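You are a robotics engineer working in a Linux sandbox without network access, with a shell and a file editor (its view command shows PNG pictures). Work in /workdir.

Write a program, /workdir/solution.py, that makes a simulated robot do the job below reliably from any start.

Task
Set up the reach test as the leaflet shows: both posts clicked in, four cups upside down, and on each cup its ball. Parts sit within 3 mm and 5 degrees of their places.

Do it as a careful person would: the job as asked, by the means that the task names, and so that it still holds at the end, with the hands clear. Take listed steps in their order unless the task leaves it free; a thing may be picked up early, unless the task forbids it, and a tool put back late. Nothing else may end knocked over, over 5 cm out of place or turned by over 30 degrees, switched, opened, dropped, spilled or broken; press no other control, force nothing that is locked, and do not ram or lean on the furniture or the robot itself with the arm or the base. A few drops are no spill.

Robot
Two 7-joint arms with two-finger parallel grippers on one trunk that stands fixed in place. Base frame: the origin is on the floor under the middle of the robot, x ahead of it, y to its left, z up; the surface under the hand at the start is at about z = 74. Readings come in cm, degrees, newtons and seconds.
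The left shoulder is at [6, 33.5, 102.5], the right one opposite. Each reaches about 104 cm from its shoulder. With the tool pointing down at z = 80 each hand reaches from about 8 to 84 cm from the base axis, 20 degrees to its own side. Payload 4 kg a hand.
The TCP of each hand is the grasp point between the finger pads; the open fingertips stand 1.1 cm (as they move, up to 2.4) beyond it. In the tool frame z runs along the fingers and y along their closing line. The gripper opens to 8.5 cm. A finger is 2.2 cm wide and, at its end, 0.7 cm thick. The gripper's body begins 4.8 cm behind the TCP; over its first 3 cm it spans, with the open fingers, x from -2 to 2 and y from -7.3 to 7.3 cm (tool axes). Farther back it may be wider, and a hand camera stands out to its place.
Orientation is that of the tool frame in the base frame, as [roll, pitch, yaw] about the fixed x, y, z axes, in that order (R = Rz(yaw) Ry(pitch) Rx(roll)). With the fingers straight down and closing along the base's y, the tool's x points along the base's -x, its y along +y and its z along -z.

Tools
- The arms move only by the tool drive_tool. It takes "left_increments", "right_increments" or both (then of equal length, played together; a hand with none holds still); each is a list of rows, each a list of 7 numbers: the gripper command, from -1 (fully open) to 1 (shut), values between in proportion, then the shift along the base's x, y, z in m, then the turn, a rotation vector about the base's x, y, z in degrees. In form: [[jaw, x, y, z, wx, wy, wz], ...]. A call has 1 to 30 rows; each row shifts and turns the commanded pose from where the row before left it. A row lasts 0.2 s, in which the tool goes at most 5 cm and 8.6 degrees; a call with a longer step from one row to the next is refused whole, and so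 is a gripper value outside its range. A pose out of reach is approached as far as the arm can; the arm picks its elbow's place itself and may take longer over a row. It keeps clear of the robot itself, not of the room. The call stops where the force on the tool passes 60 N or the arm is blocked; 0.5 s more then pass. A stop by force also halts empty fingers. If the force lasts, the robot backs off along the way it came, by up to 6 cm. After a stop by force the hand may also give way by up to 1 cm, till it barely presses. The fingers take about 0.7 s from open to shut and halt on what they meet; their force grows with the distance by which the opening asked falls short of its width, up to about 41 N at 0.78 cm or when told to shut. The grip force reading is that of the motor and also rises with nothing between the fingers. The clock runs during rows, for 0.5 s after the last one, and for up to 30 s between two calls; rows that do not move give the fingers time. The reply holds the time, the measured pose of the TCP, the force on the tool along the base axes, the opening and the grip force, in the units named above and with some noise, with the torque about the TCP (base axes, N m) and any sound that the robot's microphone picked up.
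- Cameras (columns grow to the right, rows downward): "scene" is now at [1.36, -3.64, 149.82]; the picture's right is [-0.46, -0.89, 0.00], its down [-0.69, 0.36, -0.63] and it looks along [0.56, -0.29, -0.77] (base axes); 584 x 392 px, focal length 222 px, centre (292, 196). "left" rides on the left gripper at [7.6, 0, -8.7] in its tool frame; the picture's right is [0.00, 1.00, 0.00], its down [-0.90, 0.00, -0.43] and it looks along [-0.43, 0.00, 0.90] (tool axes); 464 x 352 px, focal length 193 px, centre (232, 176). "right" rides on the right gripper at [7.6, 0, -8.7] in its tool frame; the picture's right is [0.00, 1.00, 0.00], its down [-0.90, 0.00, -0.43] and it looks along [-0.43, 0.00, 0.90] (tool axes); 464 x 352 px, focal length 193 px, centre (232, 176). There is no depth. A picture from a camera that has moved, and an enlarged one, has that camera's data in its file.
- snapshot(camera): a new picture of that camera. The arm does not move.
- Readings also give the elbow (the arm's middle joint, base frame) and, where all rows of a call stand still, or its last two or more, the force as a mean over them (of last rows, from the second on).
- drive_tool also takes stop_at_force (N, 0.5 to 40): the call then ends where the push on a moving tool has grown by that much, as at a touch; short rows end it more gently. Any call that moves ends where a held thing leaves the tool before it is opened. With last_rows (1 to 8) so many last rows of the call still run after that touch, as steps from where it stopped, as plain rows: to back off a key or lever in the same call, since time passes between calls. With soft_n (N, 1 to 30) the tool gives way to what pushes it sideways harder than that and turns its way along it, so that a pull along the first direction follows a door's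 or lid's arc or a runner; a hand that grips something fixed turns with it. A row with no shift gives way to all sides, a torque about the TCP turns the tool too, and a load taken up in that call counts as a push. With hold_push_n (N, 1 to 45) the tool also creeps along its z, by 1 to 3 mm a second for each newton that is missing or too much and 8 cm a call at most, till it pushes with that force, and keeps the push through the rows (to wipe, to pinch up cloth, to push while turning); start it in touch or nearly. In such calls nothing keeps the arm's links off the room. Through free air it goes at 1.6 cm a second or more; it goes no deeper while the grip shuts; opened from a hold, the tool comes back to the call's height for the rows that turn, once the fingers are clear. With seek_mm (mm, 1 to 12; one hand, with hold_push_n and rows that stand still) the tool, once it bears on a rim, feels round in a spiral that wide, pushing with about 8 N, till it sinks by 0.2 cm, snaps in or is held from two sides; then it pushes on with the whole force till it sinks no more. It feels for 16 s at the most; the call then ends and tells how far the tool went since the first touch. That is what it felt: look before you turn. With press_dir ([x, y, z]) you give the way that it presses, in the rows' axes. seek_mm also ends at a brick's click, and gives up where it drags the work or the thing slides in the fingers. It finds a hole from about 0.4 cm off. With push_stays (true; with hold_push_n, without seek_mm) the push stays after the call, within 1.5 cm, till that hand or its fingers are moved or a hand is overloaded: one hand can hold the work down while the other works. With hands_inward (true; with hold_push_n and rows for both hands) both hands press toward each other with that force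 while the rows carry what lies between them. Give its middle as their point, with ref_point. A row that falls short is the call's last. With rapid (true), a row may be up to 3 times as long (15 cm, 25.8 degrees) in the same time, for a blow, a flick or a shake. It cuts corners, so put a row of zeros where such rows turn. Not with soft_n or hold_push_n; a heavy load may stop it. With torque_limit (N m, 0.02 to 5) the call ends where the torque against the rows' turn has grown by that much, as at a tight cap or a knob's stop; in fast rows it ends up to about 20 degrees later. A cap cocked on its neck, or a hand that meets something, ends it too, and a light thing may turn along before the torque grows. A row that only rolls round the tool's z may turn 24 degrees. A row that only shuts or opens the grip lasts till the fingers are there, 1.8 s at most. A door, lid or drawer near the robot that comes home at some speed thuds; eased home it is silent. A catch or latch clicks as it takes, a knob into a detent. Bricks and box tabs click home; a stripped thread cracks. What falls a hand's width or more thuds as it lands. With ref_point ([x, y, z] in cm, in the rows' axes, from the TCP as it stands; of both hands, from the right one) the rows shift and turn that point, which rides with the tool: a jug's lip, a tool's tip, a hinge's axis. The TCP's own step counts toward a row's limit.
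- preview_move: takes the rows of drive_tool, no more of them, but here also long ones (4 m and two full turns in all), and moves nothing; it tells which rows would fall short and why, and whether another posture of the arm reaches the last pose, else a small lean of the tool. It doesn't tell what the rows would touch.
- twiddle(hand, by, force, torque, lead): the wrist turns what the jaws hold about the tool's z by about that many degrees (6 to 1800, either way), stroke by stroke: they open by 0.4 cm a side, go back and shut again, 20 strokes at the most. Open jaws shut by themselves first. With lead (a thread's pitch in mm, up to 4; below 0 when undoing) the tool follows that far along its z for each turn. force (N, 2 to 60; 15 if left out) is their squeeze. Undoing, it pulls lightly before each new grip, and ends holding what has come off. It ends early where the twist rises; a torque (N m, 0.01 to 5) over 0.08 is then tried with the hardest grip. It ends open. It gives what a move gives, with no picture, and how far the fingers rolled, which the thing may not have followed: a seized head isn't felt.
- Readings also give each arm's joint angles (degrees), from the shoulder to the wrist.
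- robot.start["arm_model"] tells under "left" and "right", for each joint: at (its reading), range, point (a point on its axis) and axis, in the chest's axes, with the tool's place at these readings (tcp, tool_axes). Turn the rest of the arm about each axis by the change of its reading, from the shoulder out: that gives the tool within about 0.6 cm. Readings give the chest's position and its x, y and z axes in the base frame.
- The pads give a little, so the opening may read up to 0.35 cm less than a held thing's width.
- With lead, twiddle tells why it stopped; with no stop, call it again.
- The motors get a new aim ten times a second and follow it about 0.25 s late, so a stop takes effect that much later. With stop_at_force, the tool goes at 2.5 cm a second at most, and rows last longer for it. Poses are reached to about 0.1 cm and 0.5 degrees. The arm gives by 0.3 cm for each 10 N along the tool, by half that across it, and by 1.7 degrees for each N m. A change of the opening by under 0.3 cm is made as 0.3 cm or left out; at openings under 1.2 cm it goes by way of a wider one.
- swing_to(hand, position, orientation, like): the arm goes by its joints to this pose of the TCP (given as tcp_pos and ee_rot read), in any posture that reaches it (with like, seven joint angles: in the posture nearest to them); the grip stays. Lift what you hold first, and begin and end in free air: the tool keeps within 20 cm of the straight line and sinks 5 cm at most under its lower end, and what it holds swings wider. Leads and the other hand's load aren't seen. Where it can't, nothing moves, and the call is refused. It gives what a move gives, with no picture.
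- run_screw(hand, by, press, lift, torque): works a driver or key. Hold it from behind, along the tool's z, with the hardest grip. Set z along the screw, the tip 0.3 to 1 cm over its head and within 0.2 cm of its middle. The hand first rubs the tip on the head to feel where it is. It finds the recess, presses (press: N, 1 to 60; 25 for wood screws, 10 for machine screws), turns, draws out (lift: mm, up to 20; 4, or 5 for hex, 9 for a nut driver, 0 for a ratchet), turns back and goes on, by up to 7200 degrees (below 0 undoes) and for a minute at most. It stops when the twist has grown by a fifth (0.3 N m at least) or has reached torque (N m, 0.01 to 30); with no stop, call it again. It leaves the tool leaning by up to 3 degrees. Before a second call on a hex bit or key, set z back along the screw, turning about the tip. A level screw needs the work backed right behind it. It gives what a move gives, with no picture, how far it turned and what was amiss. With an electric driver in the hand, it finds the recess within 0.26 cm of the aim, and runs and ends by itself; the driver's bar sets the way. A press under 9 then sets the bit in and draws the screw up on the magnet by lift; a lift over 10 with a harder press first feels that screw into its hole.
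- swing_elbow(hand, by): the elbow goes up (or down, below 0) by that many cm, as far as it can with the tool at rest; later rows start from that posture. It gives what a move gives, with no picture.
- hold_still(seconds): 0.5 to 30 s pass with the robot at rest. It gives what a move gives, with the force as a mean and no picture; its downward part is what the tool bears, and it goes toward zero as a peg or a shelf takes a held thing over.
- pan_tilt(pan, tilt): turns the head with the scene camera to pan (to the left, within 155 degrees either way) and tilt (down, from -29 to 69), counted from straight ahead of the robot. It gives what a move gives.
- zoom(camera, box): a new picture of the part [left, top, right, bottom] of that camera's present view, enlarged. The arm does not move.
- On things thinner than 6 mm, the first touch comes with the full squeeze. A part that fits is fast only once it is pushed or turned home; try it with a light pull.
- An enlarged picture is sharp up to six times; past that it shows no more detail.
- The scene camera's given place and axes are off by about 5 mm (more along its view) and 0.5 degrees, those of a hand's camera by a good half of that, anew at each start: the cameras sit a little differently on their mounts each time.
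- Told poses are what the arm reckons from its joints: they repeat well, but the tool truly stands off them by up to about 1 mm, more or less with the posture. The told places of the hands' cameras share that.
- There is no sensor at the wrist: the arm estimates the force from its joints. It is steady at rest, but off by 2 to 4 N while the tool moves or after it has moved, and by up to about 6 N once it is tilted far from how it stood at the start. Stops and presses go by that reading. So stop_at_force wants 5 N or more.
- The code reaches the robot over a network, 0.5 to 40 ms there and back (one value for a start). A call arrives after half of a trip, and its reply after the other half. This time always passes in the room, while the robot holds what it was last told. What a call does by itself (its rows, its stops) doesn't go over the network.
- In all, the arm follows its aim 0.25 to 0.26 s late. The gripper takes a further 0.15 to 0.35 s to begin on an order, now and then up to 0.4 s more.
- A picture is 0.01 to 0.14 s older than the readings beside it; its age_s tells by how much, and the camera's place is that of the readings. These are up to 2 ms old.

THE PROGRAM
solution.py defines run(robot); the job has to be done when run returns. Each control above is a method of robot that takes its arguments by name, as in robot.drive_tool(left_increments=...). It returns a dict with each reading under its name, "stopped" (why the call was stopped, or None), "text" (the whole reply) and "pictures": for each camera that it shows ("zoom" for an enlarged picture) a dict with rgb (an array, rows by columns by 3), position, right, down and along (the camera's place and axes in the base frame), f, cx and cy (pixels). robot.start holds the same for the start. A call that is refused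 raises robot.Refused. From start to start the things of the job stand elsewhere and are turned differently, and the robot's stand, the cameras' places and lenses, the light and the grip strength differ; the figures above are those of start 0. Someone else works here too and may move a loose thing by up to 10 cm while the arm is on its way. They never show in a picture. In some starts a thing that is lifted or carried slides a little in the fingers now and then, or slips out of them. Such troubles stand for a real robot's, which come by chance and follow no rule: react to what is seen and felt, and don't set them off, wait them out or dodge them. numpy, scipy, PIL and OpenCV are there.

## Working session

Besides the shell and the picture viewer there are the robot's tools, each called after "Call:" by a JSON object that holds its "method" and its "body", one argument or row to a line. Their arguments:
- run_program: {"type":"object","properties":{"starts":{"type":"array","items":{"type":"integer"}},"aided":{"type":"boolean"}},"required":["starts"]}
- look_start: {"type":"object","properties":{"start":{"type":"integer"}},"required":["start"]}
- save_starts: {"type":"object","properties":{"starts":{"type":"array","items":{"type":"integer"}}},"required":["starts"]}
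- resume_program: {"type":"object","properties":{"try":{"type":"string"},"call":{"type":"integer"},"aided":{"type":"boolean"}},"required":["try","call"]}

Start 0 reads:
time_s: 0.0
left_tcp_pos: [43.47, 15.09, 107.91]
left_ee_rot: [180.0, 0.1, -179.9]
left_force: [0.0, 0.0, 0.0]
left_ft_torque: [0.0, 0.0, 0.0]
left_grip_width: 8.53
left_grip_force: 0.1
left_joint angles: [-3.2, 18.5, -40.4, 82.7, 12.1, 83.1, 142.8]
left_elbow: [18.89, 34.41, 142.51]
right_tcp_pos: [50.19, -20.85, 105.39]
right_ee_rot: [180.0, 0.1, 180.0]
right_force: [0.0, 0.0, 0.0]
right_ft_torque: [0.0, 0.0, 0.0]
right_grip_width: 8.53
right_grip_force: 0.1
right_joint angles: [-15.5, 28.4, -50.8, 78.2, 21.8, 83.3, 145.8]
right_elbow: [24.7, -38.98, 139.72]
chest position: [0.01, 0.02, 102.5]
chest axes: [[1.0, 0.0004, 0.0], [-0.0004, 1.0, 0.0], [0.0, 0.0, 1.0]]
head pan, tilt: [-27.6, 50.8]
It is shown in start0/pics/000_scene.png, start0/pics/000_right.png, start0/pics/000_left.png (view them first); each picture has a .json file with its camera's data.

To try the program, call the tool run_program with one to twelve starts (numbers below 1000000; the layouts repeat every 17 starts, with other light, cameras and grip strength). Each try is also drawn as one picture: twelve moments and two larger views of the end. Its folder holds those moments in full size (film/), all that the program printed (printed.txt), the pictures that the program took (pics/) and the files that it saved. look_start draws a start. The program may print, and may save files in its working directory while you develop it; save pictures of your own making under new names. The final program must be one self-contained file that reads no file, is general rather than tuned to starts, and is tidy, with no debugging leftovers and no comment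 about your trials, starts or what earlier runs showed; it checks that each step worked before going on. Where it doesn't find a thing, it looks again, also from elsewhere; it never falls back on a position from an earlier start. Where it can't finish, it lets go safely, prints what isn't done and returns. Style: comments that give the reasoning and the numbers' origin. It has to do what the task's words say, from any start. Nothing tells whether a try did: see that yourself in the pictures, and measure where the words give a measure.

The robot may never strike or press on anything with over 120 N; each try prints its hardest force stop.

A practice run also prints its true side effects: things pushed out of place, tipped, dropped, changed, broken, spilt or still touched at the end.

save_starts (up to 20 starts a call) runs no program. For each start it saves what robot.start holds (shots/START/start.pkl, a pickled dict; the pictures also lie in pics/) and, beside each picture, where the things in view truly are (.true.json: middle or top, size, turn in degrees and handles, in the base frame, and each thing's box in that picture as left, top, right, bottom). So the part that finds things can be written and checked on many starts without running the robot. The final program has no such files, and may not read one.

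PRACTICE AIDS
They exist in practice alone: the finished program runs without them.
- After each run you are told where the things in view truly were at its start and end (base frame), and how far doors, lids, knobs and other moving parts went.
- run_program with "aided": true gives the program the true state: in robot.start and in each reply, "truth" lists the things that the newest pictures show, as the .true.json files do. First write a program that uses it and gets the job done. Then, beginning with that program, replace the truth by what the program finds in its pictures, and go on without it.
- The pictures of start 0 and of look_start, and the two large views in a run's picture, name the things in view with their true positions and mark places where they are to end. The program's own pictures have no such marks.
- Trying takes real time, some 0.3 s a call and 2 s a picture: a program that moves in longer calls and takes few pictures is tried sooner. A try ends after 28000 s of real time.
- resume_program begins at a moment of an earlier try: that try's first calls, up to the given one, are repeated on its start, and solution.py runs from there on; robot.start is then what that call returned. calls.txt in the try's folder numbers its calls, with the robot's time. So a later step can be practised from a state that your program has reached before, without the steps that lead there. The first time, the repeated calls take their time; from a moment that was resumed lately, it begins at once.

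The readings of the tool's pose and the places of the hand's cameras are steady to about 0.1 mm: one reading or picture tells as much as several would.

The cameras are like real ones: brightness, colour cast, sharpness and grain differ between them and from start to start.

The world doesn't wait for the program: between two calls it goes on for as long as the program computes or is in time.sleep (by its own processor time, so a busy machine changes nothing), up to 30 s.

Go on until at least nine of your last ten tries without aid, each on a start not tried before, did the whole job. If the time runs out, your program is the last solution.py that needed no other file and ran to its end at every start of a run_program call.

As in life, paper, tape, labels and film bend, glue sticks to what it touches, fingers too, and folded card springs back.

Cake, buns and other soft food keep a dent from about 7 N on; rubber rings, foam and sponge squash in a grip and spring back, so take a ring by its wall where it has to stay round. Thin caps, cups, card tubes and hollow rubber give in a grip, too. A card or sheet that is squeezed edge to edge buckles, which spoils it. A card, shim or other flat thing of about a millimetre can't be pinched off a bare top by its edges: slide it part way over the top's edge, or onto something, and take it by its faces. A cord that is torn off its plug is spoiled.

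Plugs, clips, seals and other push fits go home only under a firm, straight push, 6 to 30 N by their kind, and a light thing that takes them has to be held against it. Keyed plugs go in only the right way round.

```bash
cd /workdir; ls -laR . | head -60; cat start0/pics/*.json; nproc; free -g; python3 -V
```

```text
.:
total 16
drwxr-xr-x  4 agent agent 4096 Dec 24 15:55 .
drwxr-xr-x 22 root  root  4096 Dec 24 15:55 ..
drwxr-xr-x  2 agent agent 4096 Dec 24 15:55 pics
drwxr-xr-x  3 agent agent 4096 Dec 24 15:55 start0

./pics:
total 8
drwxr-xr-x 2 agent agent 4096 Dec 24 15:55 .
drwxr-xr-x 4 agent agent 4096 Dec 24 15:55 ..

./start0:
total 12
drwxr-xr-x 3 agent agent 4096 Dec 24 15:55 .
drwxr-xr-x 4 agent agent 4096 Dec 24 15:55 ..
drwxr-xr-x 2 agent agent 4096 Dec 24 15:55 pics

./start0/pics:
total 840
drwxr-xr-x 2 agent agent   4096 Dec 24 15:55 .
drwxr-xr-x 3 agent agent   4096 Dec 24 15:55 ..
-rw-r--r-- 1 agent agent    192 Jan  1  1970 000_left.json
-rw-r--r-- 1 agent agent 254612 Jan  1  1970 000_left.png
-rw-r--r-- 1 agent agent    196 Jan  1  1970 000_right.json
-rw-r--r-- 1 agent agent 260153 Jan  1  1970 000_right.png
-rw-r--r-- 1 agent agent    196 Jan  1  1970 000_scene.json
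-rw-r--r-- 1 agent agent 316490 Jan  1  1970 000_scene.png
{"position": [35.8, 15.1, 116.67], "right": [-0.0014, 1.0, -0.0004], "down": [0.9026, 0.0014, 0.4304], "along": [0.4304, 0.0003, -0.9027], "f": 193.3, "cx": 232.0, "cy": 176.0, "age_s": 0.025}{"position": [42.59, -20.95, 114.01], "right": [-0.0009, 1.0, -0.0004], "down": [0.9029, 0.0009, 0.4299], "along": [0.4299, -0.0001, -0.9029], "f": 193.3, "cx": 232.0, "cy": 176.0, "age_s": 0.041}{"position": [1.36, -3.64, 149.82], "right": [-0.4633, -0.8862, 0.0], "down": [-0.6863, 0.3588, -0.6327], "along": [0.5607, -0.2932, -0.7744], "f": 221.5, "cx": 292.0, "cy": 196.0, "age_s": 0.029}2
               total        used        free      shared  buff/cache   available
Mem:               3           0           3           0           0           3
Swap:              0           0           0
Python 3.13.15
```

View /workdir/start0/pics/000_scene.png

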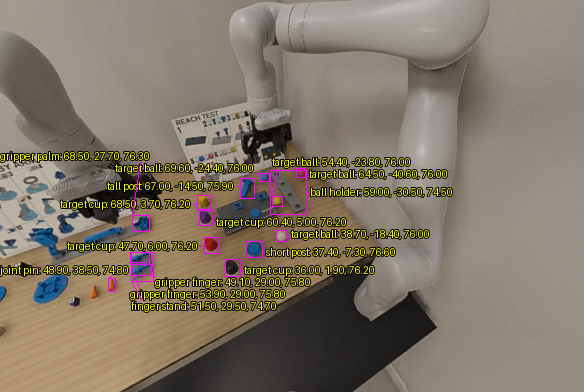

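View /workdir/start0/pics/000_right.png

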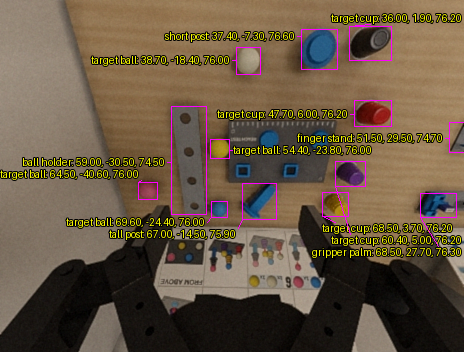

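View /workdir/start0/pics/000_left.png

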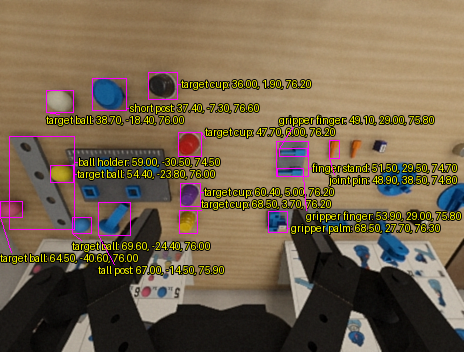

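Call:
{"method": "save_starts", "body": {
  "starts": [0,1,2,3,4,5,6,7,8,9,10,11,12,13,14,15,16]
}}

```text
shots/0: start.pkl, pics/000_scene.true.json, pics/000_right.true.json, pics/000_left.true.json
shots/1: start.pkl, pics/000_scene.true.json, pics/000_right.true.json, pics/000_left.true.json
shots/2: start.pkl, pics/000_scene.true.json, pics/000_right.true.json, pics/000_left.true.json
shots/3: start.pkl, pics/000_scene.true.json, pics/000_right.true.json, pics/000_left.true.json
shots/4: start.pkl, pics/000_scene.true.json, pics/000_right.true.json, pics/000_left.true.json
shots/5: start.pkl, pics/000_scene.true.json, pics/000_right.true.json, pics/000_left.true.json
shots/6: start.pkl, pics/000_scene.true.json, pics/000_right.true.json, pics/000_left.true.json
shots/7: start.pkl, pics/000_scene.true.json, pics/000_right.true.json, pics/000_left.true.json
shots/8: start.pkl, pics/000_scene.true.json, pics/000_right.true.json, pics/000_left.true.json
shots/9: start.pkl, pics/000_scene.true.json, pics/000_right.true.json, pics/000_left.true.json
shots/10: start.pkl, pics/000_scene.true.json, pics/000_right.true.json, pics/000_left.true.json
shots/11: start.pkl, pics/000_scene.true.json, pics/000_right.true.json, pics/000_left.true.json
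shots/12: start.pkl, pics/000_scene.true.json, pics/000_right.true.json, pics/000_left.true.json
shots/13: start.pkl, pics/000_scene.true.json, pics/000_right.true.json, pics/000_left.true.json
shots/14: start.pkl, pics/000_scene.true.json, pics/000_right.true.json, pics/000_left.true.json
shots/15: start.pkl, pics/000_scene.true.json, pics/000_right.true.json, pics/000_left.true.json
shots/16: start.pkl, pics/000_scene.true.json, pics/000_right.true.json, pics/000_left.true.json
```

```bash
cd /workdir; ls -R shots/0; cat shots/0/pics/000_scene.true.json; echo; python3 -c "
import pickle
s=pickle.load(open('shots/0/start.pkl','rb'))
for k,v in s.items():
    if k=='pictures':
        for c,p in v.items(): print(c,{a:(b if a!='rgb' else b.shape) for a,b in p.items()})
    else: print(k,repr(v))
"
```

```text
shots/0:
pics
start.pkl

shots/0/pics:
000_left.json
000_left.png
000_left.true.json
000_right.json
000_right.png
000_right.true.json
000_scene.json
000_scene.png
000_scene.true.json
{"time_s": 0.0, "things": [{"name": "target cup", "centre": [47.7, 6.0, 76.2], "size": [5.0, 5.0, 4.5], "yaw": 93.0, "tilt": 180, "foot_top_z": [74.0, 78.5], "box": [204, 237, 219, 253]}, {"name": "target ball", "centre": [38.7, -18.4, 76.0], "size": [4.0, 4.0, 4.0], "yaw": -66.0, "tilt": 0, "foot_top_z": [74.0, 78.0], "box": [276, 230, 287, 241]}, {"name": "target cup", "centre": [68.5, 3.7, 76.2], "size": [5.0, 5.0, 4.5], "yaw": 121.0, "tilt": 180, "foot_top_z": [74.0, 78.5], "box": [197, 195, 211, 209]}, {"name": "target ball", "centre": [69.6, -24.4, 76.0], "size": [4.0, 4.0, 4.0], "yaw": 69.0, "tilt": 0, "foot_top_z": [74.0, 78.0], "box": [260, 173, 269, 181]}, {"name": "target cup", "centre": [60.4, 5.0, 76.2], "size": [5.0, 5.0, 4.5], "yaw": 103.0, "tilt": 180, "foot_top_z": [74.0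, 78.5], "box": [199, 210, 212, 225]}, {"name": "target ball", "centre": [54.4, -23.8, 76.0], "size": [4.0, 4.0, 4.0], "yaw": -176.0, "tilt": 4, "foot_top_z": [73.9, 78.1], "box": [272, 196, 282, 206]}, {"name": "target cup", "centre": [36.0, 1.9, 76.2], "size": [5.0, 5.0, 4.5], "yaw": 92.0, "tilt": 180, "foot_top_z": [74.0, 78.5], "box": [225, 259, 240, 276]}, {"name": "target ball", "centre": [64.5, -40.6, 76.0], "size": [4.0, 4.0, 4.0], "yaw": 0.0, "tilt": 0, "foot_top_z": [74.0, 78.0], "box": [296, 168, 305, 177]}, {"name": "short post", "centre": [37.4, -7.3, 76.6], "size": [5.4, 5.4, 5.2], "yaw": 106.0, "tilt": 0, "foot_top_z": [74.0, 79.2], "box": [246, 241, 262, 257]}, {"name": "tall post", "centre": [67.0, -14.5, 75.9], "size": [5.4, 5.4, 8.6], "yaw": 140.0, "tilt": 77, "foot_top_z": [72.3, 79.5], "box": [240, 178, 254, 198]}, {"name": "ball holder", "centre": [59.0, -30.5, 74.5], "size": [5.2, 25.6, 1.0], "yaw": -90.0, "tilt": 0, "foot_top_z": [74.0, 75.0], "box": [270, 170, 306, 214]}, {"name": "gripper finger", "centre": [49.1, 29.0, 75.8], "size": [5.5, 1.3, 2.6], "yaw": -90.0, "tilt": 0, "foot_top_z": [74.5, 77.1], "box": [131, 264, 151, 275]}, {"name": "gripper finger", "centre": [53.9, 29.0, 75.8], "size": [5.5, 1.3, 2.6], "yaw": -90.0, "tilt": 0, "foot_top_z": [74.5, 77.1], "box": [130, 252, 149, 262]}, {"name": "finger stand", "centre": [51.5, 29.5, 74.7], "size": [6.2, 8.4, 1.5], "yaw": -90.0, "tilt": 0, "foot_top_z": [74.0, 75.5], "box": [131, 252, 153, 281]}, {"name": "joint pin", "centre": [48.9, 38.5, 74.8], "size": [1.6, 1.6, 4.1], "yaw": -90.0, "tilt": 90, "foot_top_z": [74.0, 75.6], "box": [108, 278, 115, 291]}, {"name": "gripper palm", "centre": [68.5, 27.7, 76.3], "size": [4.4, 6.0, 3.7], "yaw": -90.0, "tilt": 0, "foot_top_z": [74.5, 78.2], "box":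 [132, 215, 149, 231]}]}
stopped None
text 'time_s: 0.0\nleft_tcp_pos: [43.47, 15.09, 107.91]\nleft_ee_rot: [180.0, 0.1, -179.9]\nleft_force: [0.0, 0.0, 0.0]\nleft_ft_torque: [0.0, 0.0, 0.0]\nleft_grip_width: 8.53\nleft_grip_force: 0.1\nleft_joint angles: [-3.2, 18.5, -40.4, 82.7, 12.1, 83.1, 142.8]\nleft_elbow: [18.89, 34.41, 142.51]\nright_tcp_pos: [50.19, -20.85, 105.39]\nright_ee_rot: [180.0, 0.1, 180.0]\nright_force: [0.0, 0.0, 0.0]\nright_ft_torque: [0.0, 0.0, 0.0]\nright_grip_width: 8.53\nright_grip_force: 0.1\nright_joint angles: [-15.5, 28.4, -50.8, 78.2, 21.8, 83.3, 145.8]\nright_elbow: [24.7, -38.98, 139.72]\nchest position: [0.01, 0.02, 102.5]\nchest axes: [[1.0, 0.0004, 0.0], [-0.0004, 1.0, 0.0], [0.0, 0.0, 1.0]]\nhead pan, tilt: [-27.6, 50.8]'
time_s 0.0
left_tcp_pos [43.47, 15.09, 107.91]
left_ee_rot [180.0, 0.1, -179.9]
left_force [0.0, 0.0, 0.0]
left_ft_torque [0.0, 0.0, 0.0]
left_grip_width 8.53
left_grip_force 0.1
left_joint angles [-3.2, 18.5, -40.4, 82.7, 12.1, 83.1, 142.8]
left_elbow [18.89, 34.41, 142.51]
right_tcp_pos [50.19, -20.85, 105.39]
right_ee_rot [180.0, 0.1, 180.0]
right_force [0.0, 0.0, 0.0]
right_ft_torque [0.0, 0.0, 0.0]
right_grip_width 8.53
right_grip_force 0.1
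right_joint angles [-15.5, 28.4, -50.8, 78.2, 21.8, 83.3, 145.8]
right_elbow [24.7, -38.98, 139.72]
chest position [0.01, 0.02, 102.5]
chest axes [[1.0, 0.0004, 0.0], [-0.0004, 1.0, 0.0], [0.0, 0.0, 1.0]]
head pan, tilt [-27.6, 50.8]
scene {'position': array([  1.36,  -3.64, 149.82]), 'right': array([-0.4633, -0.8862,  0.    ]), 'down': array([-0.6863,  0.3588, -0.6327]), 'along': array([ 0.5607, -0.2932, -0.7744]), 'f': 221.5, 'cx': 292.0, 'cy': 196.0, 'age_s': 0.029, 'rgb': (392, 584, 3)}
right {'position': array([ 42.59, -20.95, 114.01]), 'right': array([-9.e-04,  1.e+00, -4.e-04]), 'down': array([9.029e-01, 9.000e-04, 4.299e-01]), 'along': array([ 4.299e-01, -1.000e-04, -9.029e-01]), 'f': 193.3, 'cx': 232.0, 'cy': 176.0, 'age_s': 0.041, 'rgb': (352, 464, 3)}
left {'position': array([ 35.8 ,  15.1 , 116.67]), 'right': array([-1.4e-03,  1.0e+00, -4.0e-04]), 'down': array([0.9026, 0.0014, 0.4304]), 'along': array([ 4.304e-01,  3.000e-04, -9.027e-01]), 'f': 193.3, 'cx': 232.0, 'cy': 176.0, 'age_s': 0.025, 'rgb': (352, 464, 3)}
arm_model {'left': {'at': [-3.25, 18.53, -40.39, 82.71, 12.06, 83.05, 142.83], 'range': [[-175.0, 175.0], [-126.0, 126.0], [-175.0, 175.0], [2.0, 145.0], [-175.0, 175.0], [-117.0, 117.0], [-175.0, 175.0]], 'point': [[6.0, 33.0, -12.84], [5.97, 33.54, 0.0], [12.61, 34.55, 19.95], [18.92, 34.42, 40.03], [35.06, 21.43, 37.66], [43.44, 15.08, 36.39], [43.46, 15.07, 19.65]], 'axis': [[0.0, 0.0, -1.0], [-0.0566, 0.9984, 0.0], [0.3173, 0.018, 0.9482], [0.5703, 0.7952, -0.2059], [0.7918, -0.5989, -0.1198], [0.6034, 0.7975, 0.0015], [0.0019, 0.0005, -1.0]], 'slides': [False, False, False, False, False, False, False], 'tcp': [43.49, 15.08, 5.44], 'tool_axes': [[-1.0, -0.0011, -0.0019], [-0.0011, 1.0, 0.0005], [0.0019, 0.0005, -1.0]]}, 'right': {'at': [-15.55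, 28.42, -50.8, 78.22, 21.79, 83.34, 145.78], 'range': [[-175.0, 175.0], [-126.0, 126.0], [-175.0, 175.0], [2.0, 145.0], [-175.0, 175.0], [-117.0, 117.0], [-175.0, 175.0]], 'point': [[6.0, -33.0, -12.84], [5.86, -33.52, 0.0], [15.33, -36.82, 18.5], [24.67, -38.99, 37.24], [41.47, -26.84, 35.08], [50.16, -20.9, 33.86], [50.17, -20.88, 17.12]], 'axis': [[0.0, 0.0, 1.0], [0.268, 0.9634, 0.0], [-0.4585, 0.1276, -0.8795], [-0.4872, 0.7916, 0.3688], [-0.8212, -0.559, 0.1149], [-0.5627, 0.8267, 0.0001], [-0.0009, -0.0007, 1.0]], 'slides': [False, False, False, False, False, False, False], 'tcp': [50.18, -20.87, 2.91], 'tool_axes': [[-1.0, -0.0004, -0.0009], [-0.0004, 1.0, 0.0007], [0.0009, 0.0007, -1.0]]}}
```

```bash
cd /workdir; mkdir -p v; python3 -c "
import pickle,json,numpy as np
from PIL import Image
ims=[]
for i in range(17):
    s=pickle.load(open(f'shots/{i}/start.pkl','rb'))
    print(i,s['left_tcp_pos'],s['right_tcp_pos'],s['head pan, tilt'],s['pictures']['scene']['position'],s['pictures']['scene']['f'],s['pictures']['right']['f'],s['chest position'])
    seen={}
    for c in ['scene','left','right']:
        for t in json.load(open(f'shots/{i}/pics/000_{c}.true.json'))['things']:
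            seen[(t['name'],tuple(t['centre']))]=t
    for k,t in sorted(seen.items()):
        if any(w in k[0] for w in ['target','post','holder']): print('    ',t['name'],t['centre'],t['yaw'],t['tilt'], {a:b for a,b in t.items() if a not in ['name','centre','size','yaw','tilt','foot_top_z','box']} or '')
    print('   other',sorted(set(k[0] for k in seen if not any(w in k[0] for w in ['target','post','holder']))))
"
```

```text
0 [43.47, 15.09, 107.91] [50.19, -20.85, 105.39] [-27.6, 50.8] [  1.36  -3.64 149.82] 221.5 193.3 [0.01, 0.02, 102.5]
     ball holder [59.0, -30.5, 74.5] -90.0 0 
     short post [37.4, -7.3, 76.6] 106.0 0 
     tall post [67.0, -14.5, 75.9] 140.0 77 
     target ball [38.7, -18.4, 76.0] -66.0 0 
     target ball [54.4, -23.8, 76.0] -176.0 4 
     target ball [64.5, -40.6, 76.0] 0.0 0 
     target ball [69.6, -24.4, 76.0] 69.0 0 
     target cup [36.0, 1.9, 76.2] 92.0 180 
     target cup [47.7, 6.0, 76.2] 93.0 180 
     target cup [60.4, 5.0, 76.2] 103.0 180 
     target cup [68.5, 3.7, 76.2] 121.0 180 
   other ['finger stand', 'gripper finger', 'gripper palm', 'joint pin']
1 [43.45, 14.89, 106.04] [48.29, -24.98, 107.02] [-10.8, 52.5] [  1.94  -1.44 149.58] 276.6 193.3 [0.01, -0.01, 102.49]
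     ball holder [64.0, -35.5, 74.5] -90.0 0 
     short post [73.9, -4.0, 76.6] -145.0 0 
     tall post [69.7, -27.5, 75.9] -145.0 77 
     target ball [36.6, -31.2, 76.0] 83.0 0 
     target ball [46.4, -9.9, 76.0] -173.0 0 
     target ball [46.9, -28.7, 76.0] -156.0 0 
     target ball [70.8, -44.2, 76.0] 80.0 0 
     target cup [53.4, -0.3, 76.2] 87.0 180 
     target cup [61.1, 4.5, 76.2] 90.0 180 
     target cup [63.3, 14.6, 76.2] 112.0 180 
     target cup [74.3, 4.6, 76.2] 65.0 180 
   other ['finger stand', 'gripper finger', 'joint pin']
2 [42.22, 18.28, 108.15] [43.83, -13.96, 105.19] [-6.5, 55.8] [  1.69  -0.83 149.15] 247.4 193.3 [0.01, -0.0, 102.48]
     ball holder [50.6, -26.2, 74.5] -93.0 0 
     short post [69.3, -0.7, 76.6] -74.0 0 
     tall post [40.4, -11.7, 75.9] -29.0 77 
     target ball [43.1, -37.2, 76.0] -76.0 0 
     target ball [50.1, -41.0, 76.0] 65.0 0 
     target ball [61.5, -45.3, 76.0] -167.0 102 
     target ball [70.0, -32.4, 76.0] 178.0 0 
     target cup [36.9, -0.8, 76.2] 86.0 180 
     target cup [52.3, 10.9, 76.2] 88.0 180 
     target cup [59.5, 4.8, 76.2] 94.0 180 
     target cup [64.3, 15.1, 76.2] 108.0 180 
   other ['finger stand', 'gripper finger', 'joint pin']
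3 [51.32, 17.94, 101.66] [50.49, -19.98, 104.16] [-16.8, 50.6] [  1.94  -2.27 149.84] 303.5 193.3 [0.01, -0.01, 102.48]
     short post [51.8, -12.7, 76.6] 20.0 0 
     tall post [75.8, -22.3, 75.9] -159.0 77 
     target ball [42.5, -43.7, 76.0] 178.0 0 
     target ball [70.9, -3.4, 76.0] 157.0 0 
     target ball [71.4, -45.6, 76.0] 179.0 0 
     target ball [81.7, -14.1, 76.0] -72.0 7 
     target cup [51.6, 8.4, 76.2] 106.0 180 
     target cup [52.9, -0.5, 76.2] 106.0 180 
     target cup [67.0, 4.8, 76.2] 92.0 180 
     target cup [74.4, 9.4, 76.2] 116.0 180 
   other ['finger stand', 'gripper finger', 'gripper palm', 'joint pin']
4 [43.01, 16.23, 108.67] [41.63, -19.5, 108.19] [-14.5, 54.4] [  1.64  -1.87 149.33] 229.4 193.3 [0.0, 0.0, 102.48]
     ball holder [59.0, -30.5, 74.5] -90.0 0 
     short post [47.8, -1.5, 76.6] 169.0 0 
     tall post [65.8, -14.2, 75.9] 95.0 77 
     target ball [37.0, -33.6, 76.0] 53.0 0 
     target ball [45.6, -24.0, 76.0] -161.0 0 
     target ball [65.2, -2.4, 76.0] 110.0 0 
     target ball [72.9, -39.0, 76.0] 103.0 0 
     target cup [38.7, -1.3, 76.2] 63.0 180 
     target cup [50.1, 9.9, 76.2] 92.0 180 
     target cup [59.4, 11.2, 76.2] 98.0 180 
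     target cup [68.5, 10.0, 76.2] 86.0 180 
   other ['finger stand', 'gripper finger', 'gripper palm', 'joint pin']
5 [49.99, 21.19, 105.94] [51.34, -17.94, 103.75] [-6.5, 54.7] [  1.8   -0.84 149.29] 240.9 193.3 [-0.0, -0.01, 102.46]
     ball holder [59.0, -30.5, 74.5] -90.0 0 
     short post [67.5, -2.1, 76.6] -107.0 0 
     tall post [44.2, -6.7, 75.9] -160.0 77 
     target ball [45.2, -15.5, 76.0] -105.0 0 
     target ball [68.9, -22.8, 76.0] 10.0 0 
     target ball [70.4, -16.1, 76.0] 55.0 0 
     target ball [71.7, -38.8, 76.0] 48.0 0 
     target cup [42.3, 6.3, 76.2] 78.0 180 
     target cup [52.0, 6.1, 76.2] 83.0 180 
     target cup [63.3, 7.8, 76.2] 92.0 180 
     target cup [63.7, 15.6, 76.2] 58.0 180 
   other ['finger stand', 'gripper finger', 'gripper palm', 'joint pin']
6 [51.56, 17.26, 99.37] [51.03, -18.55, 104.66] [-15.4, 54.5] [  1.6   -1.97 149.32] 228.3 193.3 [0.01, 0.01, 102.47]
     ball holder [59.0, -30.5, 74.5] -90.0 0 
     short post [70.5, -17.0, 76.6] 56.0 0 
     tall post [70.0, 8.1, 75.9] 135.0 77 
     target ball [43.0, -12.9, 76.0] 18.0 0 
     target ball [46.0, -42.0, 76.0] -109.0 0 
     target ball [59.7, -39.4, 76.0] 72.0 0 
     target ball [66.0, -25.2, 76.0] 42.0 0 
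     target cup [45.2, 16.6, 76.2] 74.0 180 
     target cup [48.9, 6.3, 76.2] 89.0 180 
     target cup [57.4, 13.0, 76.2] 103.0 180 
     target cup [69.6, -4.1, 76.2] 88.0 180 
   other ['finger stand', 'gripper finger', 'gripper palm', 'joint pin']
7 [46.55, 28.08, 102.14] [50.88, -18.95, 101.03] [-9.1, 54.3] [  1.79  -1.18 149.35] 255.3 193.3 [-0.01, 0.01, 102.47]
     ball holder [59.0, -30.5, 74.5] -90.0 0 
     short post [64.8, -6.1, 76.6] -34.0 0 
     tall post [69.8, -20.4, 75.9] 77.0 77 
     target ball [37.5, -30.4, 76.0] 56.0 0 
     target ball [52.5, -38.8, 76.0] -86.0 0 
     target ball [53.8, -24.1, 76.0] -7.0 76 
     target ball [69.3, -41.0, 76.0] -128.0 0 
     target cup [40.2, 3.6, 76.2] 91.0 180 
     target cup [46.0, 11.6, 76.2] 112.0 180 
     target cup [59.4, 10.7, 76.2] 77.0 180 
     target cup [68.1, 10.7, 76.2] 95.0 180 
   other ['finger stand', 'gripper finger', 'joint pin']
8 [43.27, 15.46, 106.65] [48.93, -23.61, 103.75] [-9.1, 50.4] [  2.19  -1.24 149.86] 221.6 193.3 [-0.01, 0.0, 102.47]
     ball holder [64.0, -35.5, 74.5] -90.0 0 
     short post [69.3, -11.6, 76.6] -169.0 0 
     tall post [68.4, -46.0, 75.9] -48.0 77 
     target ball [38.5, -22.3, 76.0] -171.0 0 
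     target ball [47.1, -16.1, 76.0] 90.0 0 
     target ball [69.3, -28.7, 76.0] -178.0 0 
     target ball [74.9, 1.0, 76.0] -83.0 0 
     target cup [47.1, -5.6, 76.2] 64.0 180 
     target cup [55.5, -0.2, 76.2] 85.0 180 
     target cup [57.8, 12.0, 76.2] 124.0 180 
     target cup [74.4, 9.5, 76.2] 124.0 180 
   other ['finger stand', 'gripper finger', 'joint pin']
9 [47.17, 27.03, 100.43] [49.34, -22.81, 99.53] [-17.3, 56.2] [  1.35  -2.16 149.09] 273.0 193.3 [0.0, -0.01, 102.5]
     ball holder [59.0, -30.5, 74.5] -90.0 0 
     short post [64.5, -2.5, 76.6] 142.0 0 
     tall post [67.8, -20.9, 75.9] 40.0 77 
     target ball [29.8, -13.6, 76.0] -59.0 0 
     target ball [50.2, -40.7, 76.0] 171.0 0 
     target ball [52.3, -23.8, 76.0] -57.0 31 
     target ball [57.8, -37.3, 76.0] 107.0 0 
     target cup [41.0, -1.4, 76.2] 75.0 180 
     target cup [44.1, 10.0, 76.2] 123.0 180 
     target cup [60.0, 5.8, 76.2] 93.0 180 
     target cup [61.3, 13.3, 76.2] 83.0 180 
   other ['finger stand', 'gripper finger', 'joint pin']
10 [51.76, 28.25, 104.15] [51.14, -18.18, 103.37] [-23.9, 53.9] [  1.28  -3.05 149.39] 250.1 193.3 [-0.01, -0.0, 102.47]
     ball holder [59.0, -30.5, 74.5] -90.0 0 
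     short post [67.5, -4.7, 76.6] 47.0 0 
     tall post [35.6, -16.4, 75.9] 89.0 77 
     target ball [43.0, -8.4, 76.0] -118.0 0 
     target ball [53.5, -23.8, 76.0] 173.0 4 
     target ball [68.9, -42.1, 76.0] -115.0 0 
     target ball [68.9, -19.3, 76.0] -99.0 0 
     target cup [43.7, 5.7, 76.2] 111.0 180 
     target cup [53.6, 4.4, 76.2] 89.0 180 
     target cup [62.2, 13.8, 76.2] 78.0 180 
     target cup [69.2, 4.7, 76.2] 116.0 180 
   other ['finger stand', 'gripper finger', 'gripper palm', 'joint pin']
11 [47.63, 26.2, 105.04] [43.64, -14.3, 108.89] [-15.3, 53.5] [  1.71  -2.   149.45] 268.1 193.3 [-0.0, 0.01, 102.48]
     short post [40.5, -2.2, 76.6] 41.0 0 
     tall post [72.5, -40.2, 75.9] 65.0 77 
     target ball [35.9, -11.5, 76.0] 33.0 0 
     target ball [43.5, -19.4, 76.0] -1.0 0 
     target ball [52.4, -40.6, 76.0] -118.0 0 
     target ball [71.3, -9.8, 76.0] -35.0 0 
     target cup [43.5, 13.4, 76.2] 110.0 180 
     target cup [51.7, 5.6, 76.2] 83.0 180 
     target cup [61.5, 6.1, 76.2] 93.0 180 
     target cup [71.1, 12.8, 76.2] 76.0 180 
   other ['finger stand', 'gripper finger', 'gripper palm', 'joint pin']
12 [44.07, 13.17, 104.28] [46.0, -28.93, 107.85] [-6.5, 51.0] [  2.18  -0.89 149.78] 271.0 193.3 [0.0, -0.0, 102.49]
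     ball holder [69.0, -35.5, 74.5] -90.0 0 
     short post [76.5, -25.9, 76.6] -71.0 0 
     tall post [81.0, 3.2, 75.9] -175.0 77 
     target ball [45.6, -33.5, 76.0] 144.0 0 
     target ball [46.7, -17.7, 76.0] -63.0 0 
     target ball [52.4, -25.8, 76.0] 23.0 0 
     target ball [79.2, -4.9, 76.0] -76.0 0 
     target cup [49.0, -8.5, 76.2] 124.0 180 
     target cup [49.3, 8.6, 76.2] 70.0 180 
     target cup [66.4, 7.9, 76.2] 89.0 180 
     target cup [70.5, 0.9, 76.2] 81.0 180 
   other ['finger stand', 'gripper finger', 'joint pin']
13 [51.38, 17.92, 101.74] [48.51, -24.49, 101.18] [-8.6, 51.6] [  2.09  -1.16 149.71] 288.6 193.3 [0.0, 0.01, 102.49]
     ball holder [64.0, -35.5, 74.5] -90.0 0 
     short post [74.0, -3.8, 76.6] -121.0 0 
     tall post [71.2, -22.1, 75.9] -76.0 77 
     target ball [47.1, -23.1, 76.0] -60.0 0 
     target ball [49.0, -13.0, 76.0] -138.0 0 
     target ball [58.0, -29.9, 76.0] 163.0 56 
     target ball [77.8, -22.5, 76.0] -154.0 0 
     target cup [48.0, -5.1, 76.2] 60.0 180 
     target cup [62.9, 3.7, 76.2] 95.0 180 
     target cup [63.2, 11.9, 76.2] 103.0 180 
     target cup [75.5, 8.7, 76.2] 111.0 180 
   other ['finger stand', 'gripper finger', 'joint pin']
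14 [40.82, 21.15, 109.05] [49.27, -22.77, 100.91] [-3.5, 56.7] [  1.61  -0.44 149.04] 218.6 193.3 [-0.01, -0.0, 102.49]
     ball holder [59.0, -30.5, 74.5] -90.0 0 
     short post [70.9, -5.2, 76.6] -175.0 0 
     tall post [44.5, -2.3, 75.9] 166.0 77 
     target ball [35.3, -25.7, 76.0] 111.0 0 
     target ball [60.1, -39.5, 76.0] 120.0 0 
     target ball [70.6, -14.7, 76.0] 47.0 0 
     target ball [72.1, -43.3, 76.0] -92.0 0 
     target cup [38.1, 9.9, 76.2] 66.0 180 
     target cup [47.3, 6.3, 76.2] 110.0 180 
     target cup [60.7, 15.2, 76.2] 92.0 180 
     target cup [63.4, 4.9, 76.2] 84.0 180 
   other ['finger stand', 'gripper finger', 'joint pin']
15 [52.15, 15.27, 100.55] [49.84, -21.72, 98.88] [-10.1, 51.2] [  2.09  -1.37 149.76] 261.2 193.3 [-0.01, 0.01, 102.48]
     ball holder [64.0, -35.5, 74.5] -90.0 0 
     short post [71.0, -17.7, 76.6] -8.0 0 
     tall post [49.3, -7.3, 75.9] 90.0 77 
     target ball [47.3, -24.8, 76.0] -111.0 0 
     target ball [47.7, -45.7, 76.0] 46.0 0 
     target ball [64.0, -46.3, 76.0] -32.0 0 
     target ball [72.5, -26.8, 76.0] -150.0 0 
     target cup [53.1, 12.3, 76.2] 105.0 180 
     target cup [57.6, -0.5, 76.2] 90.0 180 
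     target cup [66.9, 13.5, 76.2] 52.0 180 
     target cup [71.0, 1.3, 76.2] 109.0 180 
   other ['finger stand', 'gripper finger', 'gripper palm', 'joint pin']
16 [48.07, 25.43, 104.72] [44.43, -11.85, 106.57] [-9.0, 54.2] [  1.81  -1.18 149.35] 252.3 193.3 [0.01, 0.01, 102.48]
     short post [70.9, -2.7, 76.6] -132.0 0 
     tall post [45.5, -3.2, 75.9] -114.0 77 
     target ball [38.5, -25.2, 76.0] -95.0 0 
     target ball [42.5, -39.9, 76.0] 94.0 0 
     target ball [57.1, -23.8, 76.0] -74.0 4 
     target ball [68.1, -12.2, 76.0] -45.0 0 
     target cup [41.8, 8.2, 76.2] 62.0 180 
     target cup [50.5, 7.2, 76.2] 85.0 180 
     target cup [62.5, 9.1, 76.2] 120.0 180 
     target cup [73.0, 14.1, 76.2] 84.0 180 
   other ['finger stand', 'gripper finger', 'gripper palm', 'joint pin']
```

```bash
cd /workdir; python3 -c "
import pickle,json,numpy as np
from PIL import Image
W=Image.new('RGB',(584*3,392*3))
for j,i in enumerate([0,1,2,3,4,5,8,12,16]):
    s=pickle.load(open(f'shots/{i}/start.pkl','rb'))
    W.paste(Image.fromarray(s['pictures']['scene']['rgb']),(584*(j%3),392*(j//3)))
W.save('v/a.png')
"
cat > solution.py <<'E'
import numpy as np
from PIL import Image
def run(robot):
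    r=robot.swing_to(hand='right',position=[35,-50,110],orientation=[180,0,180])
    r=robot.swing_to(hand='left',position=[35,50,110],orientation=[180,0,180])
    r=robot.pan_tilt(pan=-15,tilt=42)
    print(r['text'])
    r=robot.snapshot(camera='scene')
    p=r['pictures']['scene']
    def proj(X):
        d=np.array(X)-p['position']; z=d@p['along']
        return p['cx']+p['f']*(d@p['right'])/z, p['cy']+p['f']*(d@p['down'])/z
    for X,w in [([85,-22,85],60),([85,-10,90],30),([85,-30,90],30),([85,-10,80],30),([85,-30,80],30),([55,-15,75],90),([55,-13,75],40)]:
        u,v=proj(X)
        r=robot.zoom(camera='scene',box=[int(u-w),int(v-w*.75),int(u+w),int(v+w*.75)])
        print(r['text'], {k:(v if k!='rgb' else v.shape) for k,v in r['pictures']['zoom'].items()})
E
```

```text
(no output)
```

View /workdir/v/a.png

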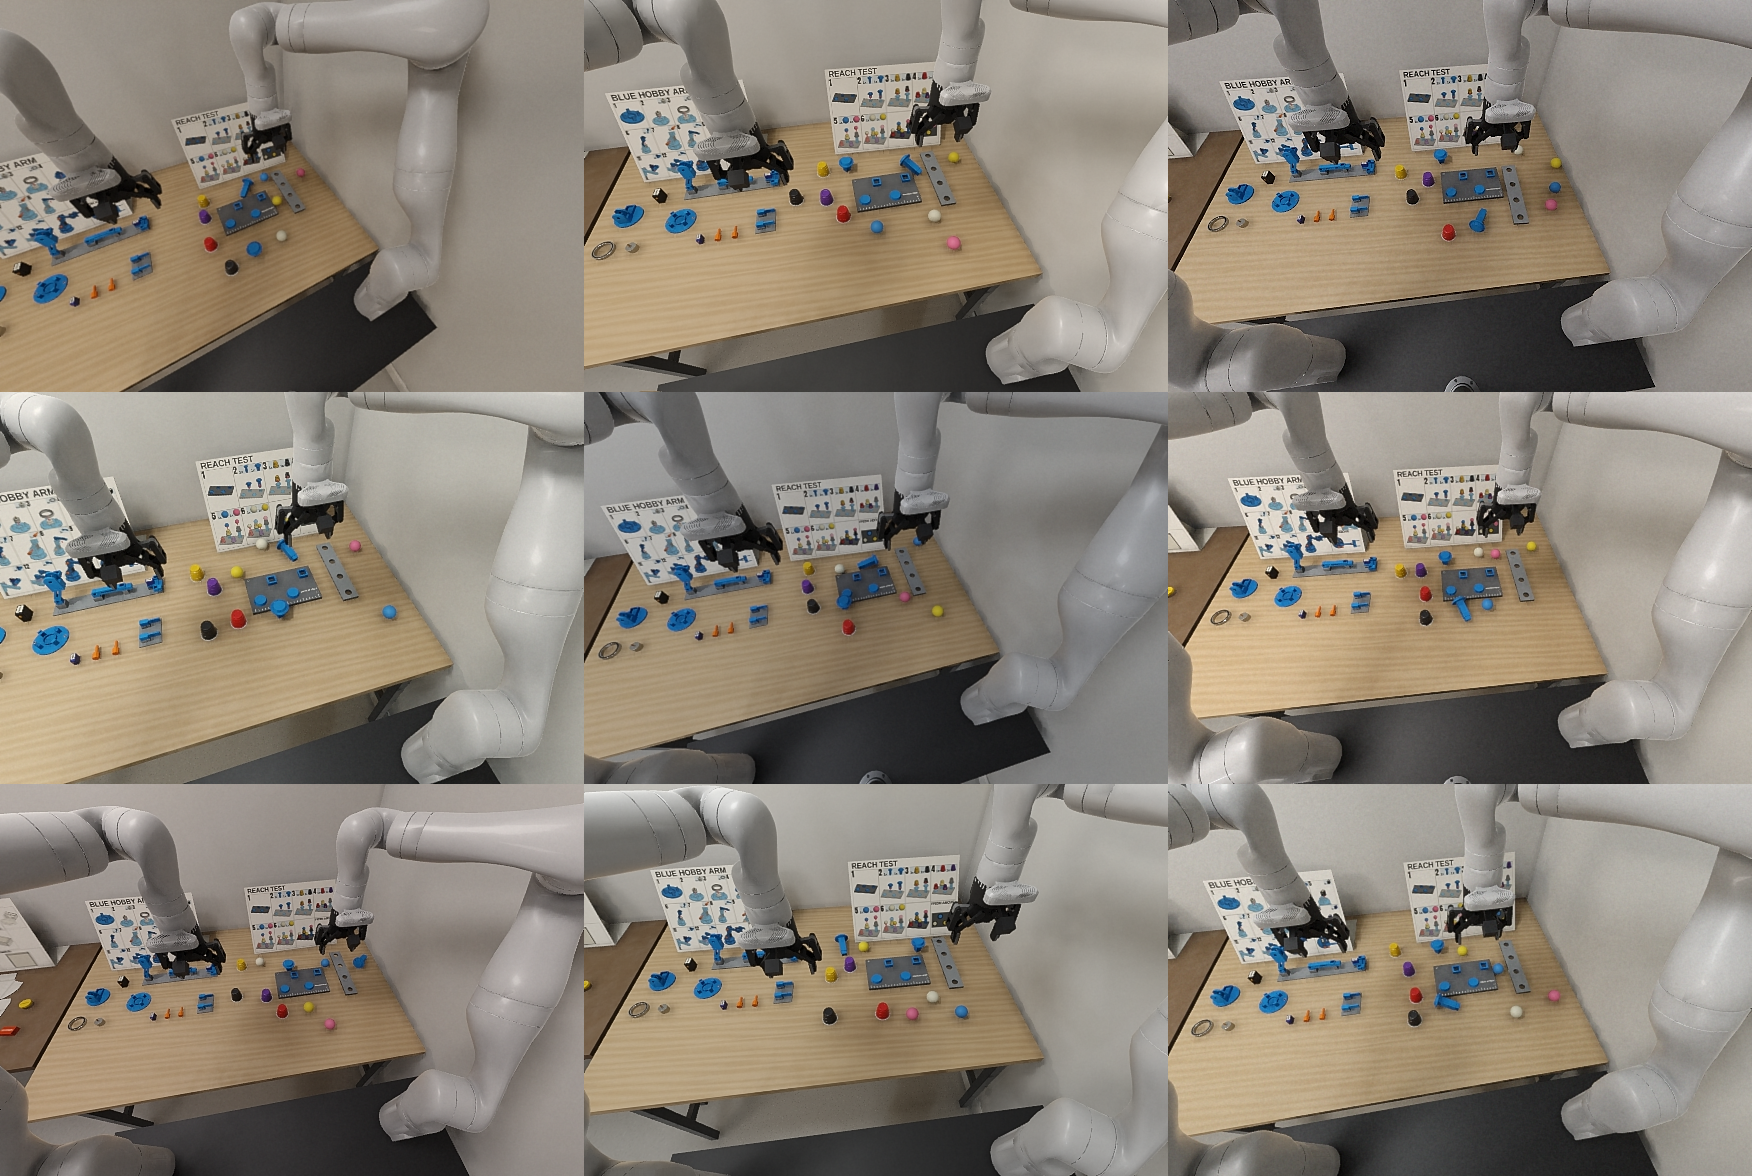

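Call:
{"method": "run_program", "body": {
  "starts": [0],
  "aided": true
}}

```text
start 0: the program ran to its end; ended at 18 s after 11 calls; force stops 0; side effects: none; picture: runs/002_start0/film.png
truly, at the start (base frame, cm): target cup middle [47.7, 6.0, 76.2], turned 93.0 degrees; target ball middle [38.7, -18.4, 76.0], turned -66.0 degrees; target cup middle [68.5, 3.7, 76.2], turned 121.0 degrees; target ball middle [69.6, -24.4, 76.0], turned 69.0 degrees; target cup middle [60.4, 5.0, 76.2], turned 103.0 degrees; target ball middle [54.4, -23.8, 76.0], turned -176.0 degrees; target cup middle [36.0, 1.9, 76.2], turned 92.0 degrees; target ball middle [64.5, -40.6, 76.0], turned 0.0 degrees; short post middle [37.4, -7.3, 76.6], turned 106.0 degrees; tall post middle [67.0, -14.5, 75.9], turned 140.0 degrees; ball holder middle [59.0, -30.5, 74.5], turned -90.0 degrees; gripper finger middle [49.1, 29.0, 75.8], turned -90.0 degrees; gripper finger middle [53.9, 29.0, 75.8], turned -90.0 degrees; finger stand middle [51.5, 29.5, 74.7], turned -90.0 degrees; joint pin middle [48.9, 38.5, 74.8], turned -90.0 degrees; gripper palm middle [68.5, 27.7, 76.3], turned -90.0 degrees
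truly, at the end (base frame, cm): target cup middle [47.7, 6.0, 76.2], turned 93.0 degrees; target ball middle [38.7, -18.4, 76.0], turned -66.0 degrees; target cup middle [68.5, 3.7, 76.2], turned 121.0 degrees; target ball middle [69.6, -24.4, 76.0], turned 69.0 degrees; target cup middle [60.4, 5.0, 76.2], turned 103.0 degrees; target ball middle [54.4, -23.8, 76.0], turned -176.0 degrees; target cup middle [36.0, 1.9, 76.2], turned 92.0 degrees; target ball middle [64.5, -40.6, 76.0], turned 0.0 degrees; short post middle [37.4, -7.3, 76.6], turned 106.0 degrees; tall post middle [67.0, -14.5, 75.9], turned 140.0 degrees; ball holder middle [59.0, -30.5, 74.5], turned -90.0 degrees; small servo middle [48.0, 48.5, 75.2], turned -90.0 degrees; joint pin middle [48.9, 43.5, 74.8], turned -90.0 degrees; joint pin middle [48.9, 38.5, 74.8], turned -90.0 degrees; gripper finger middle [49.1, 29.0, 75.8], turned -90.0 degrees; gripper finger middle [53.9, 29.0, 75.8], turned -90.0 degrees
2.3]
right_ft_torque: [-0.19, -0.1, 0.09]
right_grip_width: 8.53
right_grip_force: 0.1
right_joint angles: [-26.0, 28.2, -56.3, 80.8, 22.2, 84.8, 151.4]
right_elbow: [23.08, -42.3, 139.8]
chest position: [0.01, 0.02, 102.5]
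chest axes: [[1.0, 0.0, 0.0], [0.0, 1.0, 0.0], [0.0, 0.0, 1.0]]
head pan, tilt: [-15.1, 42.0]
hardest press of base, trunk or arm so far: 131 N
stops so far: 1
4.36 times; it has an f, cx and cy of its own {'position': array([  2.73,  -2.24, 151.08]), 'right': array([-0.2606, -0.9655,  0.    ]), 'down': array([-0.6458,  0.1743, -0.7433]), 'along': array([ 0.7176, -0.1937, -0.6689]), 'f': 964.9, 'cx': 313.8, 'cy': 265.7, 'age_s': 0.034, 'rgb': (392, 584, 3)}
8.71 times; it has an f, cx and cy of its own {'position': array([  2.73,  -2.24, 151.08]), 'right': array([-0.2605, -0.9655,  0.    ]), 'down': array([-0.6458,  0.1743, -0.7433]), 'along': array([ 0.7176, -0.1937, -0.6689]), 'f': 1929.9, 'cx': 562.0, 'cy': 374.6, 'age_s': 0.054, 'rgb': (392, 584, 3)}
8.71 times; it has an f, cx and cy of its own {'position': array([  2.73,  -2.24, 151.08]), 'right': array([-0.2605, -0.9655,  0.    ]), 'down': array([-0.6458,  0.1743, -0.7433]), 'along': array([ 0.7177, -0.1937, -0.6689]), 'f': 1929.9, 'cx': 196.2, 'cy': 426.8, 'age_s': 0.03, 'rgb': (392, 584, 3)}
8.71 times; it has an f, cx and cy of its own {'position': array([  2.73,  -2.24, 151.08]), 'right': array([-0.2605, -0.9655,  0.    ]), 'down': array([-0.6458,  0.1743, -0.7433]), 'along': array([ 0.7177, -0.1937, -0.6689]), 'f': 1929.9, 'cx': 544.6, 'cy': 226.5, 'age_s': 0.04, 'rgb': (392, 584, 3)}
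8.71 times; it has an f, cx and cy of its own {'position': array([  2.73,  -2.24, 151.08]), 'right': array([-0.2605, -0.9655,  0.    ]), 'down': array([-0.6458,  0.1743, -0.7433]), 'along': array([ 0.7177, -0.1937, -0.6689]), 'f': 1929.9, 'cx': 204.9, 'cy': 287.5, 'age_s': 0.05, 'rgb': (392, 584, 3)}
2.90 times; it has an f, cx and cy of its own {'position': array([  2.73,  -2.24, 151.08]), 'right': array([-0.2605, -0.9655,  0.    ]), 'down': array([-0.6458,  0.1743, -0.7433]), 'along': array([ 0.7177, -0.1937, -0.6689]), 'f': 643.3, 'cx': 303.6, 'cy': 52.3, 'age_s': 0.027, 'rgb': (392, 584, 3)}
6.53 times; it has an f, cx and cy of its own {'position': array([  2.73,  -2.24, 151.08]), 'right': array([-0.2605, -0.9655,  0.    ]), 'down': array([-0.6458,  0.1743, -0.7433]), 'along': array([ 0.7177, -0.1936, -0.6689]), 'f': 1447.4, 'cx': 344.3, 'cy': -137.2, 'age_s': 0.037, 'rgb': (392, 584, 3)}
```

```bash
cd /workdir; ls -R runs; cat runs/002_start0/calls.txt; cat runs/002_start0/printed.txt | head -40
```

```text
runs:
002_start0

runs/002_start0:
calls.txt
film
film.png
pics
printed.txt
solution.py

runs/002_start0/film:
00_0s.png
01_0s.png
02_17s.png
03_17s.png
04_17s.png
05_17s.png
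06_18s.png
07_18s.png
08_18s.png
09_18s.png
10_18s.png
11_18s.png

runs/002_start0/pics:
000_left.json
000_left.png
000_right.json
000_right.png
000_scene.json
000_scene.png
005_scene.json
005_scene.png
006_zoom.json
006_zoom.png
007_zoom.json
007_zoom.png
008_zoom.json
008_zoom.png
009_zoom.json
009_zoom.png
010_zoom.json
010_zoom.png
011_zoom.json
011_zoom.png
012_zoom.json
012_zoom.png
1 2.5 s swing_to
2 17.1 s swing_to
3 18.3 s pan_tilt
4 18.3 s snapshot
5 18.3 s zoom
6 18.3 s zoom
7 18.3 s zoom
8 18.4 s zoom
9 18.4 s zoom
10 18.4 s zoom
11 18.4 s zoom
time_s: 18.3
left_tcp_pos: [34.96, 49.94, 109.96]
left_ee_rot: [180.0, -0.1, 179.9]
left_force: [-0.4, -0.1, 0.2]
left_ft_torque: [-0.09, 0.07, 0.08]
left_grip_width: 8.53
left_grip_force: 0.2
left_joint angles: [44.5, 9.8, 88.5, 95.0, -9.8, 84.9, -135.0]
left_elbow: [12.39, 28.4, 143.8]
right_tcp_pos: [48.82, -26.06, 105.43]
right_ee_rot: [179.7, -1.9, -178.9]
right_force: [-0.9, 1.4, 2.3]
right_ft_torque: [-0.19, -0.1, 0.09]
right_grip_width: 8.53
right_grip_force: 0.1
right_joint angles: [-26.0, 28.2, -56.3, 80.8, 22.2, 84.8, 151.4]
right_elbow: [23.08, -42.3, 139.8]
chest position: [0.01, 0.02, 102.5]
chest axes: [[1.0, 0.0, 0.0], [0.0, 1.0, 0.0], [0.0, 0.0, 1.0]]
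head pan, tilt: [-15.1, 42.0]
hardest press of base, trunk or arm so far: 131 N
stops so far: 1
4.36 times; it has an f, cx and cy of its own {'position': array([  2.73,  -2.24, 151.08]), 'right': array([-0.2606, -0.9655,  0.    ]), 'down': array([-0.6458,  0.1743, -0.7433]), 'along': array([ 0.7176, -0.1937, -0.6689]), 'f': 964.9, 'cx': 313.8, 'cy': 265.7, 'age_s': 0.034, 'rgb': (392, 584, 3)}
8.71 times; it has an f, cx and cy of its own {'position': array([  2.73,  -2.24, 151.08]), 'right': array([-0.2605, -0.9655,  0.    ]), 'down': array([-0.6458,  0.1743, -0.7433]), 'along': array([ 0.7176, -0.1937, -0.6689]), 'f': 1929.9, 'cx': 562.0, 'cy': 374.6, 'age_s': 0.054, 'rgb': (392, 584, 3)}
8.71 times; it has an f, cx and cy of its own {'position': array([  2.73,  -2.24, 151.08]), 'right': array([-0.2605, -0.9655,  0.    ]), 'down': array([-0.6458,  0.1743, -0.7433]), 'along': array([ 0.7177, -0.1937, -0.6689]), 'f': 1929.9, 'cx': 196.2, 'cy': 426.8, 'age_s': 0.03, 'rgb': (392, 584, 3)}
8.71 times; it has an f, cx and cy of its own {'position': array([  2.73,  -2.24, 151.08]), 'right': array([-0.2605, -0.9655,  0.    ]), 'down': array([-0.6458,  0.1743, -0.7433]), 'along': array([ 0.7177, -0.1937, -0.6689]), 'f': 1929.9, 'cx': 544.6, 'cy': 226.5, 'age_s': 0.04, 'rgb': (392, 584, 3)}
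8.71 times; it has an f, cx and cy of its own {'position': array([  2.73,  -2.24, 151.08]), 'right': array([-0.2605, -0.9655,  0.    ]), 'down': array([-0.6458,  0.1743, -0.7433]), 'along': array([ 0.7177, -0.1937, -0.6689]), 'f': 1929.9, 'cx': 204.9, 'cy': 287.5, 'age_s': 0.05, 'rgb': (392, 584, 3)}
2.90 times; it has an f, cx and cy of its own {'position': array([  2.73,  -2.24, 151.08]), 'right': array([-0.2605, -0.9655,  0.    ]), 'down': array([-0.6458,  0.1743, -0.7433]), 'along': array([ 0.7177, -0.1937, -0.6689]), 'f': 643.3, 'cx': 303.6, 'cy': 52.3, 'age_s': 0.027, 'rgb': (392, 584, 3)}
6.53 times; it has an f, cx and cy of its own {'position': array([  2.73,  -2.24, 151.08]), 'right': array([-0.2605, -0.9655,  0.    ]), 'down': array([-0.6458,  0.1743, -0.7433]), 'along': array([ 0.7177, -0.1936, -0.6689]), 'f': 1447.4, 'cx': 344.3, 'cy': -137.2, 'age_s': 0.037, 'rgb': (392, 584, 3)}
```

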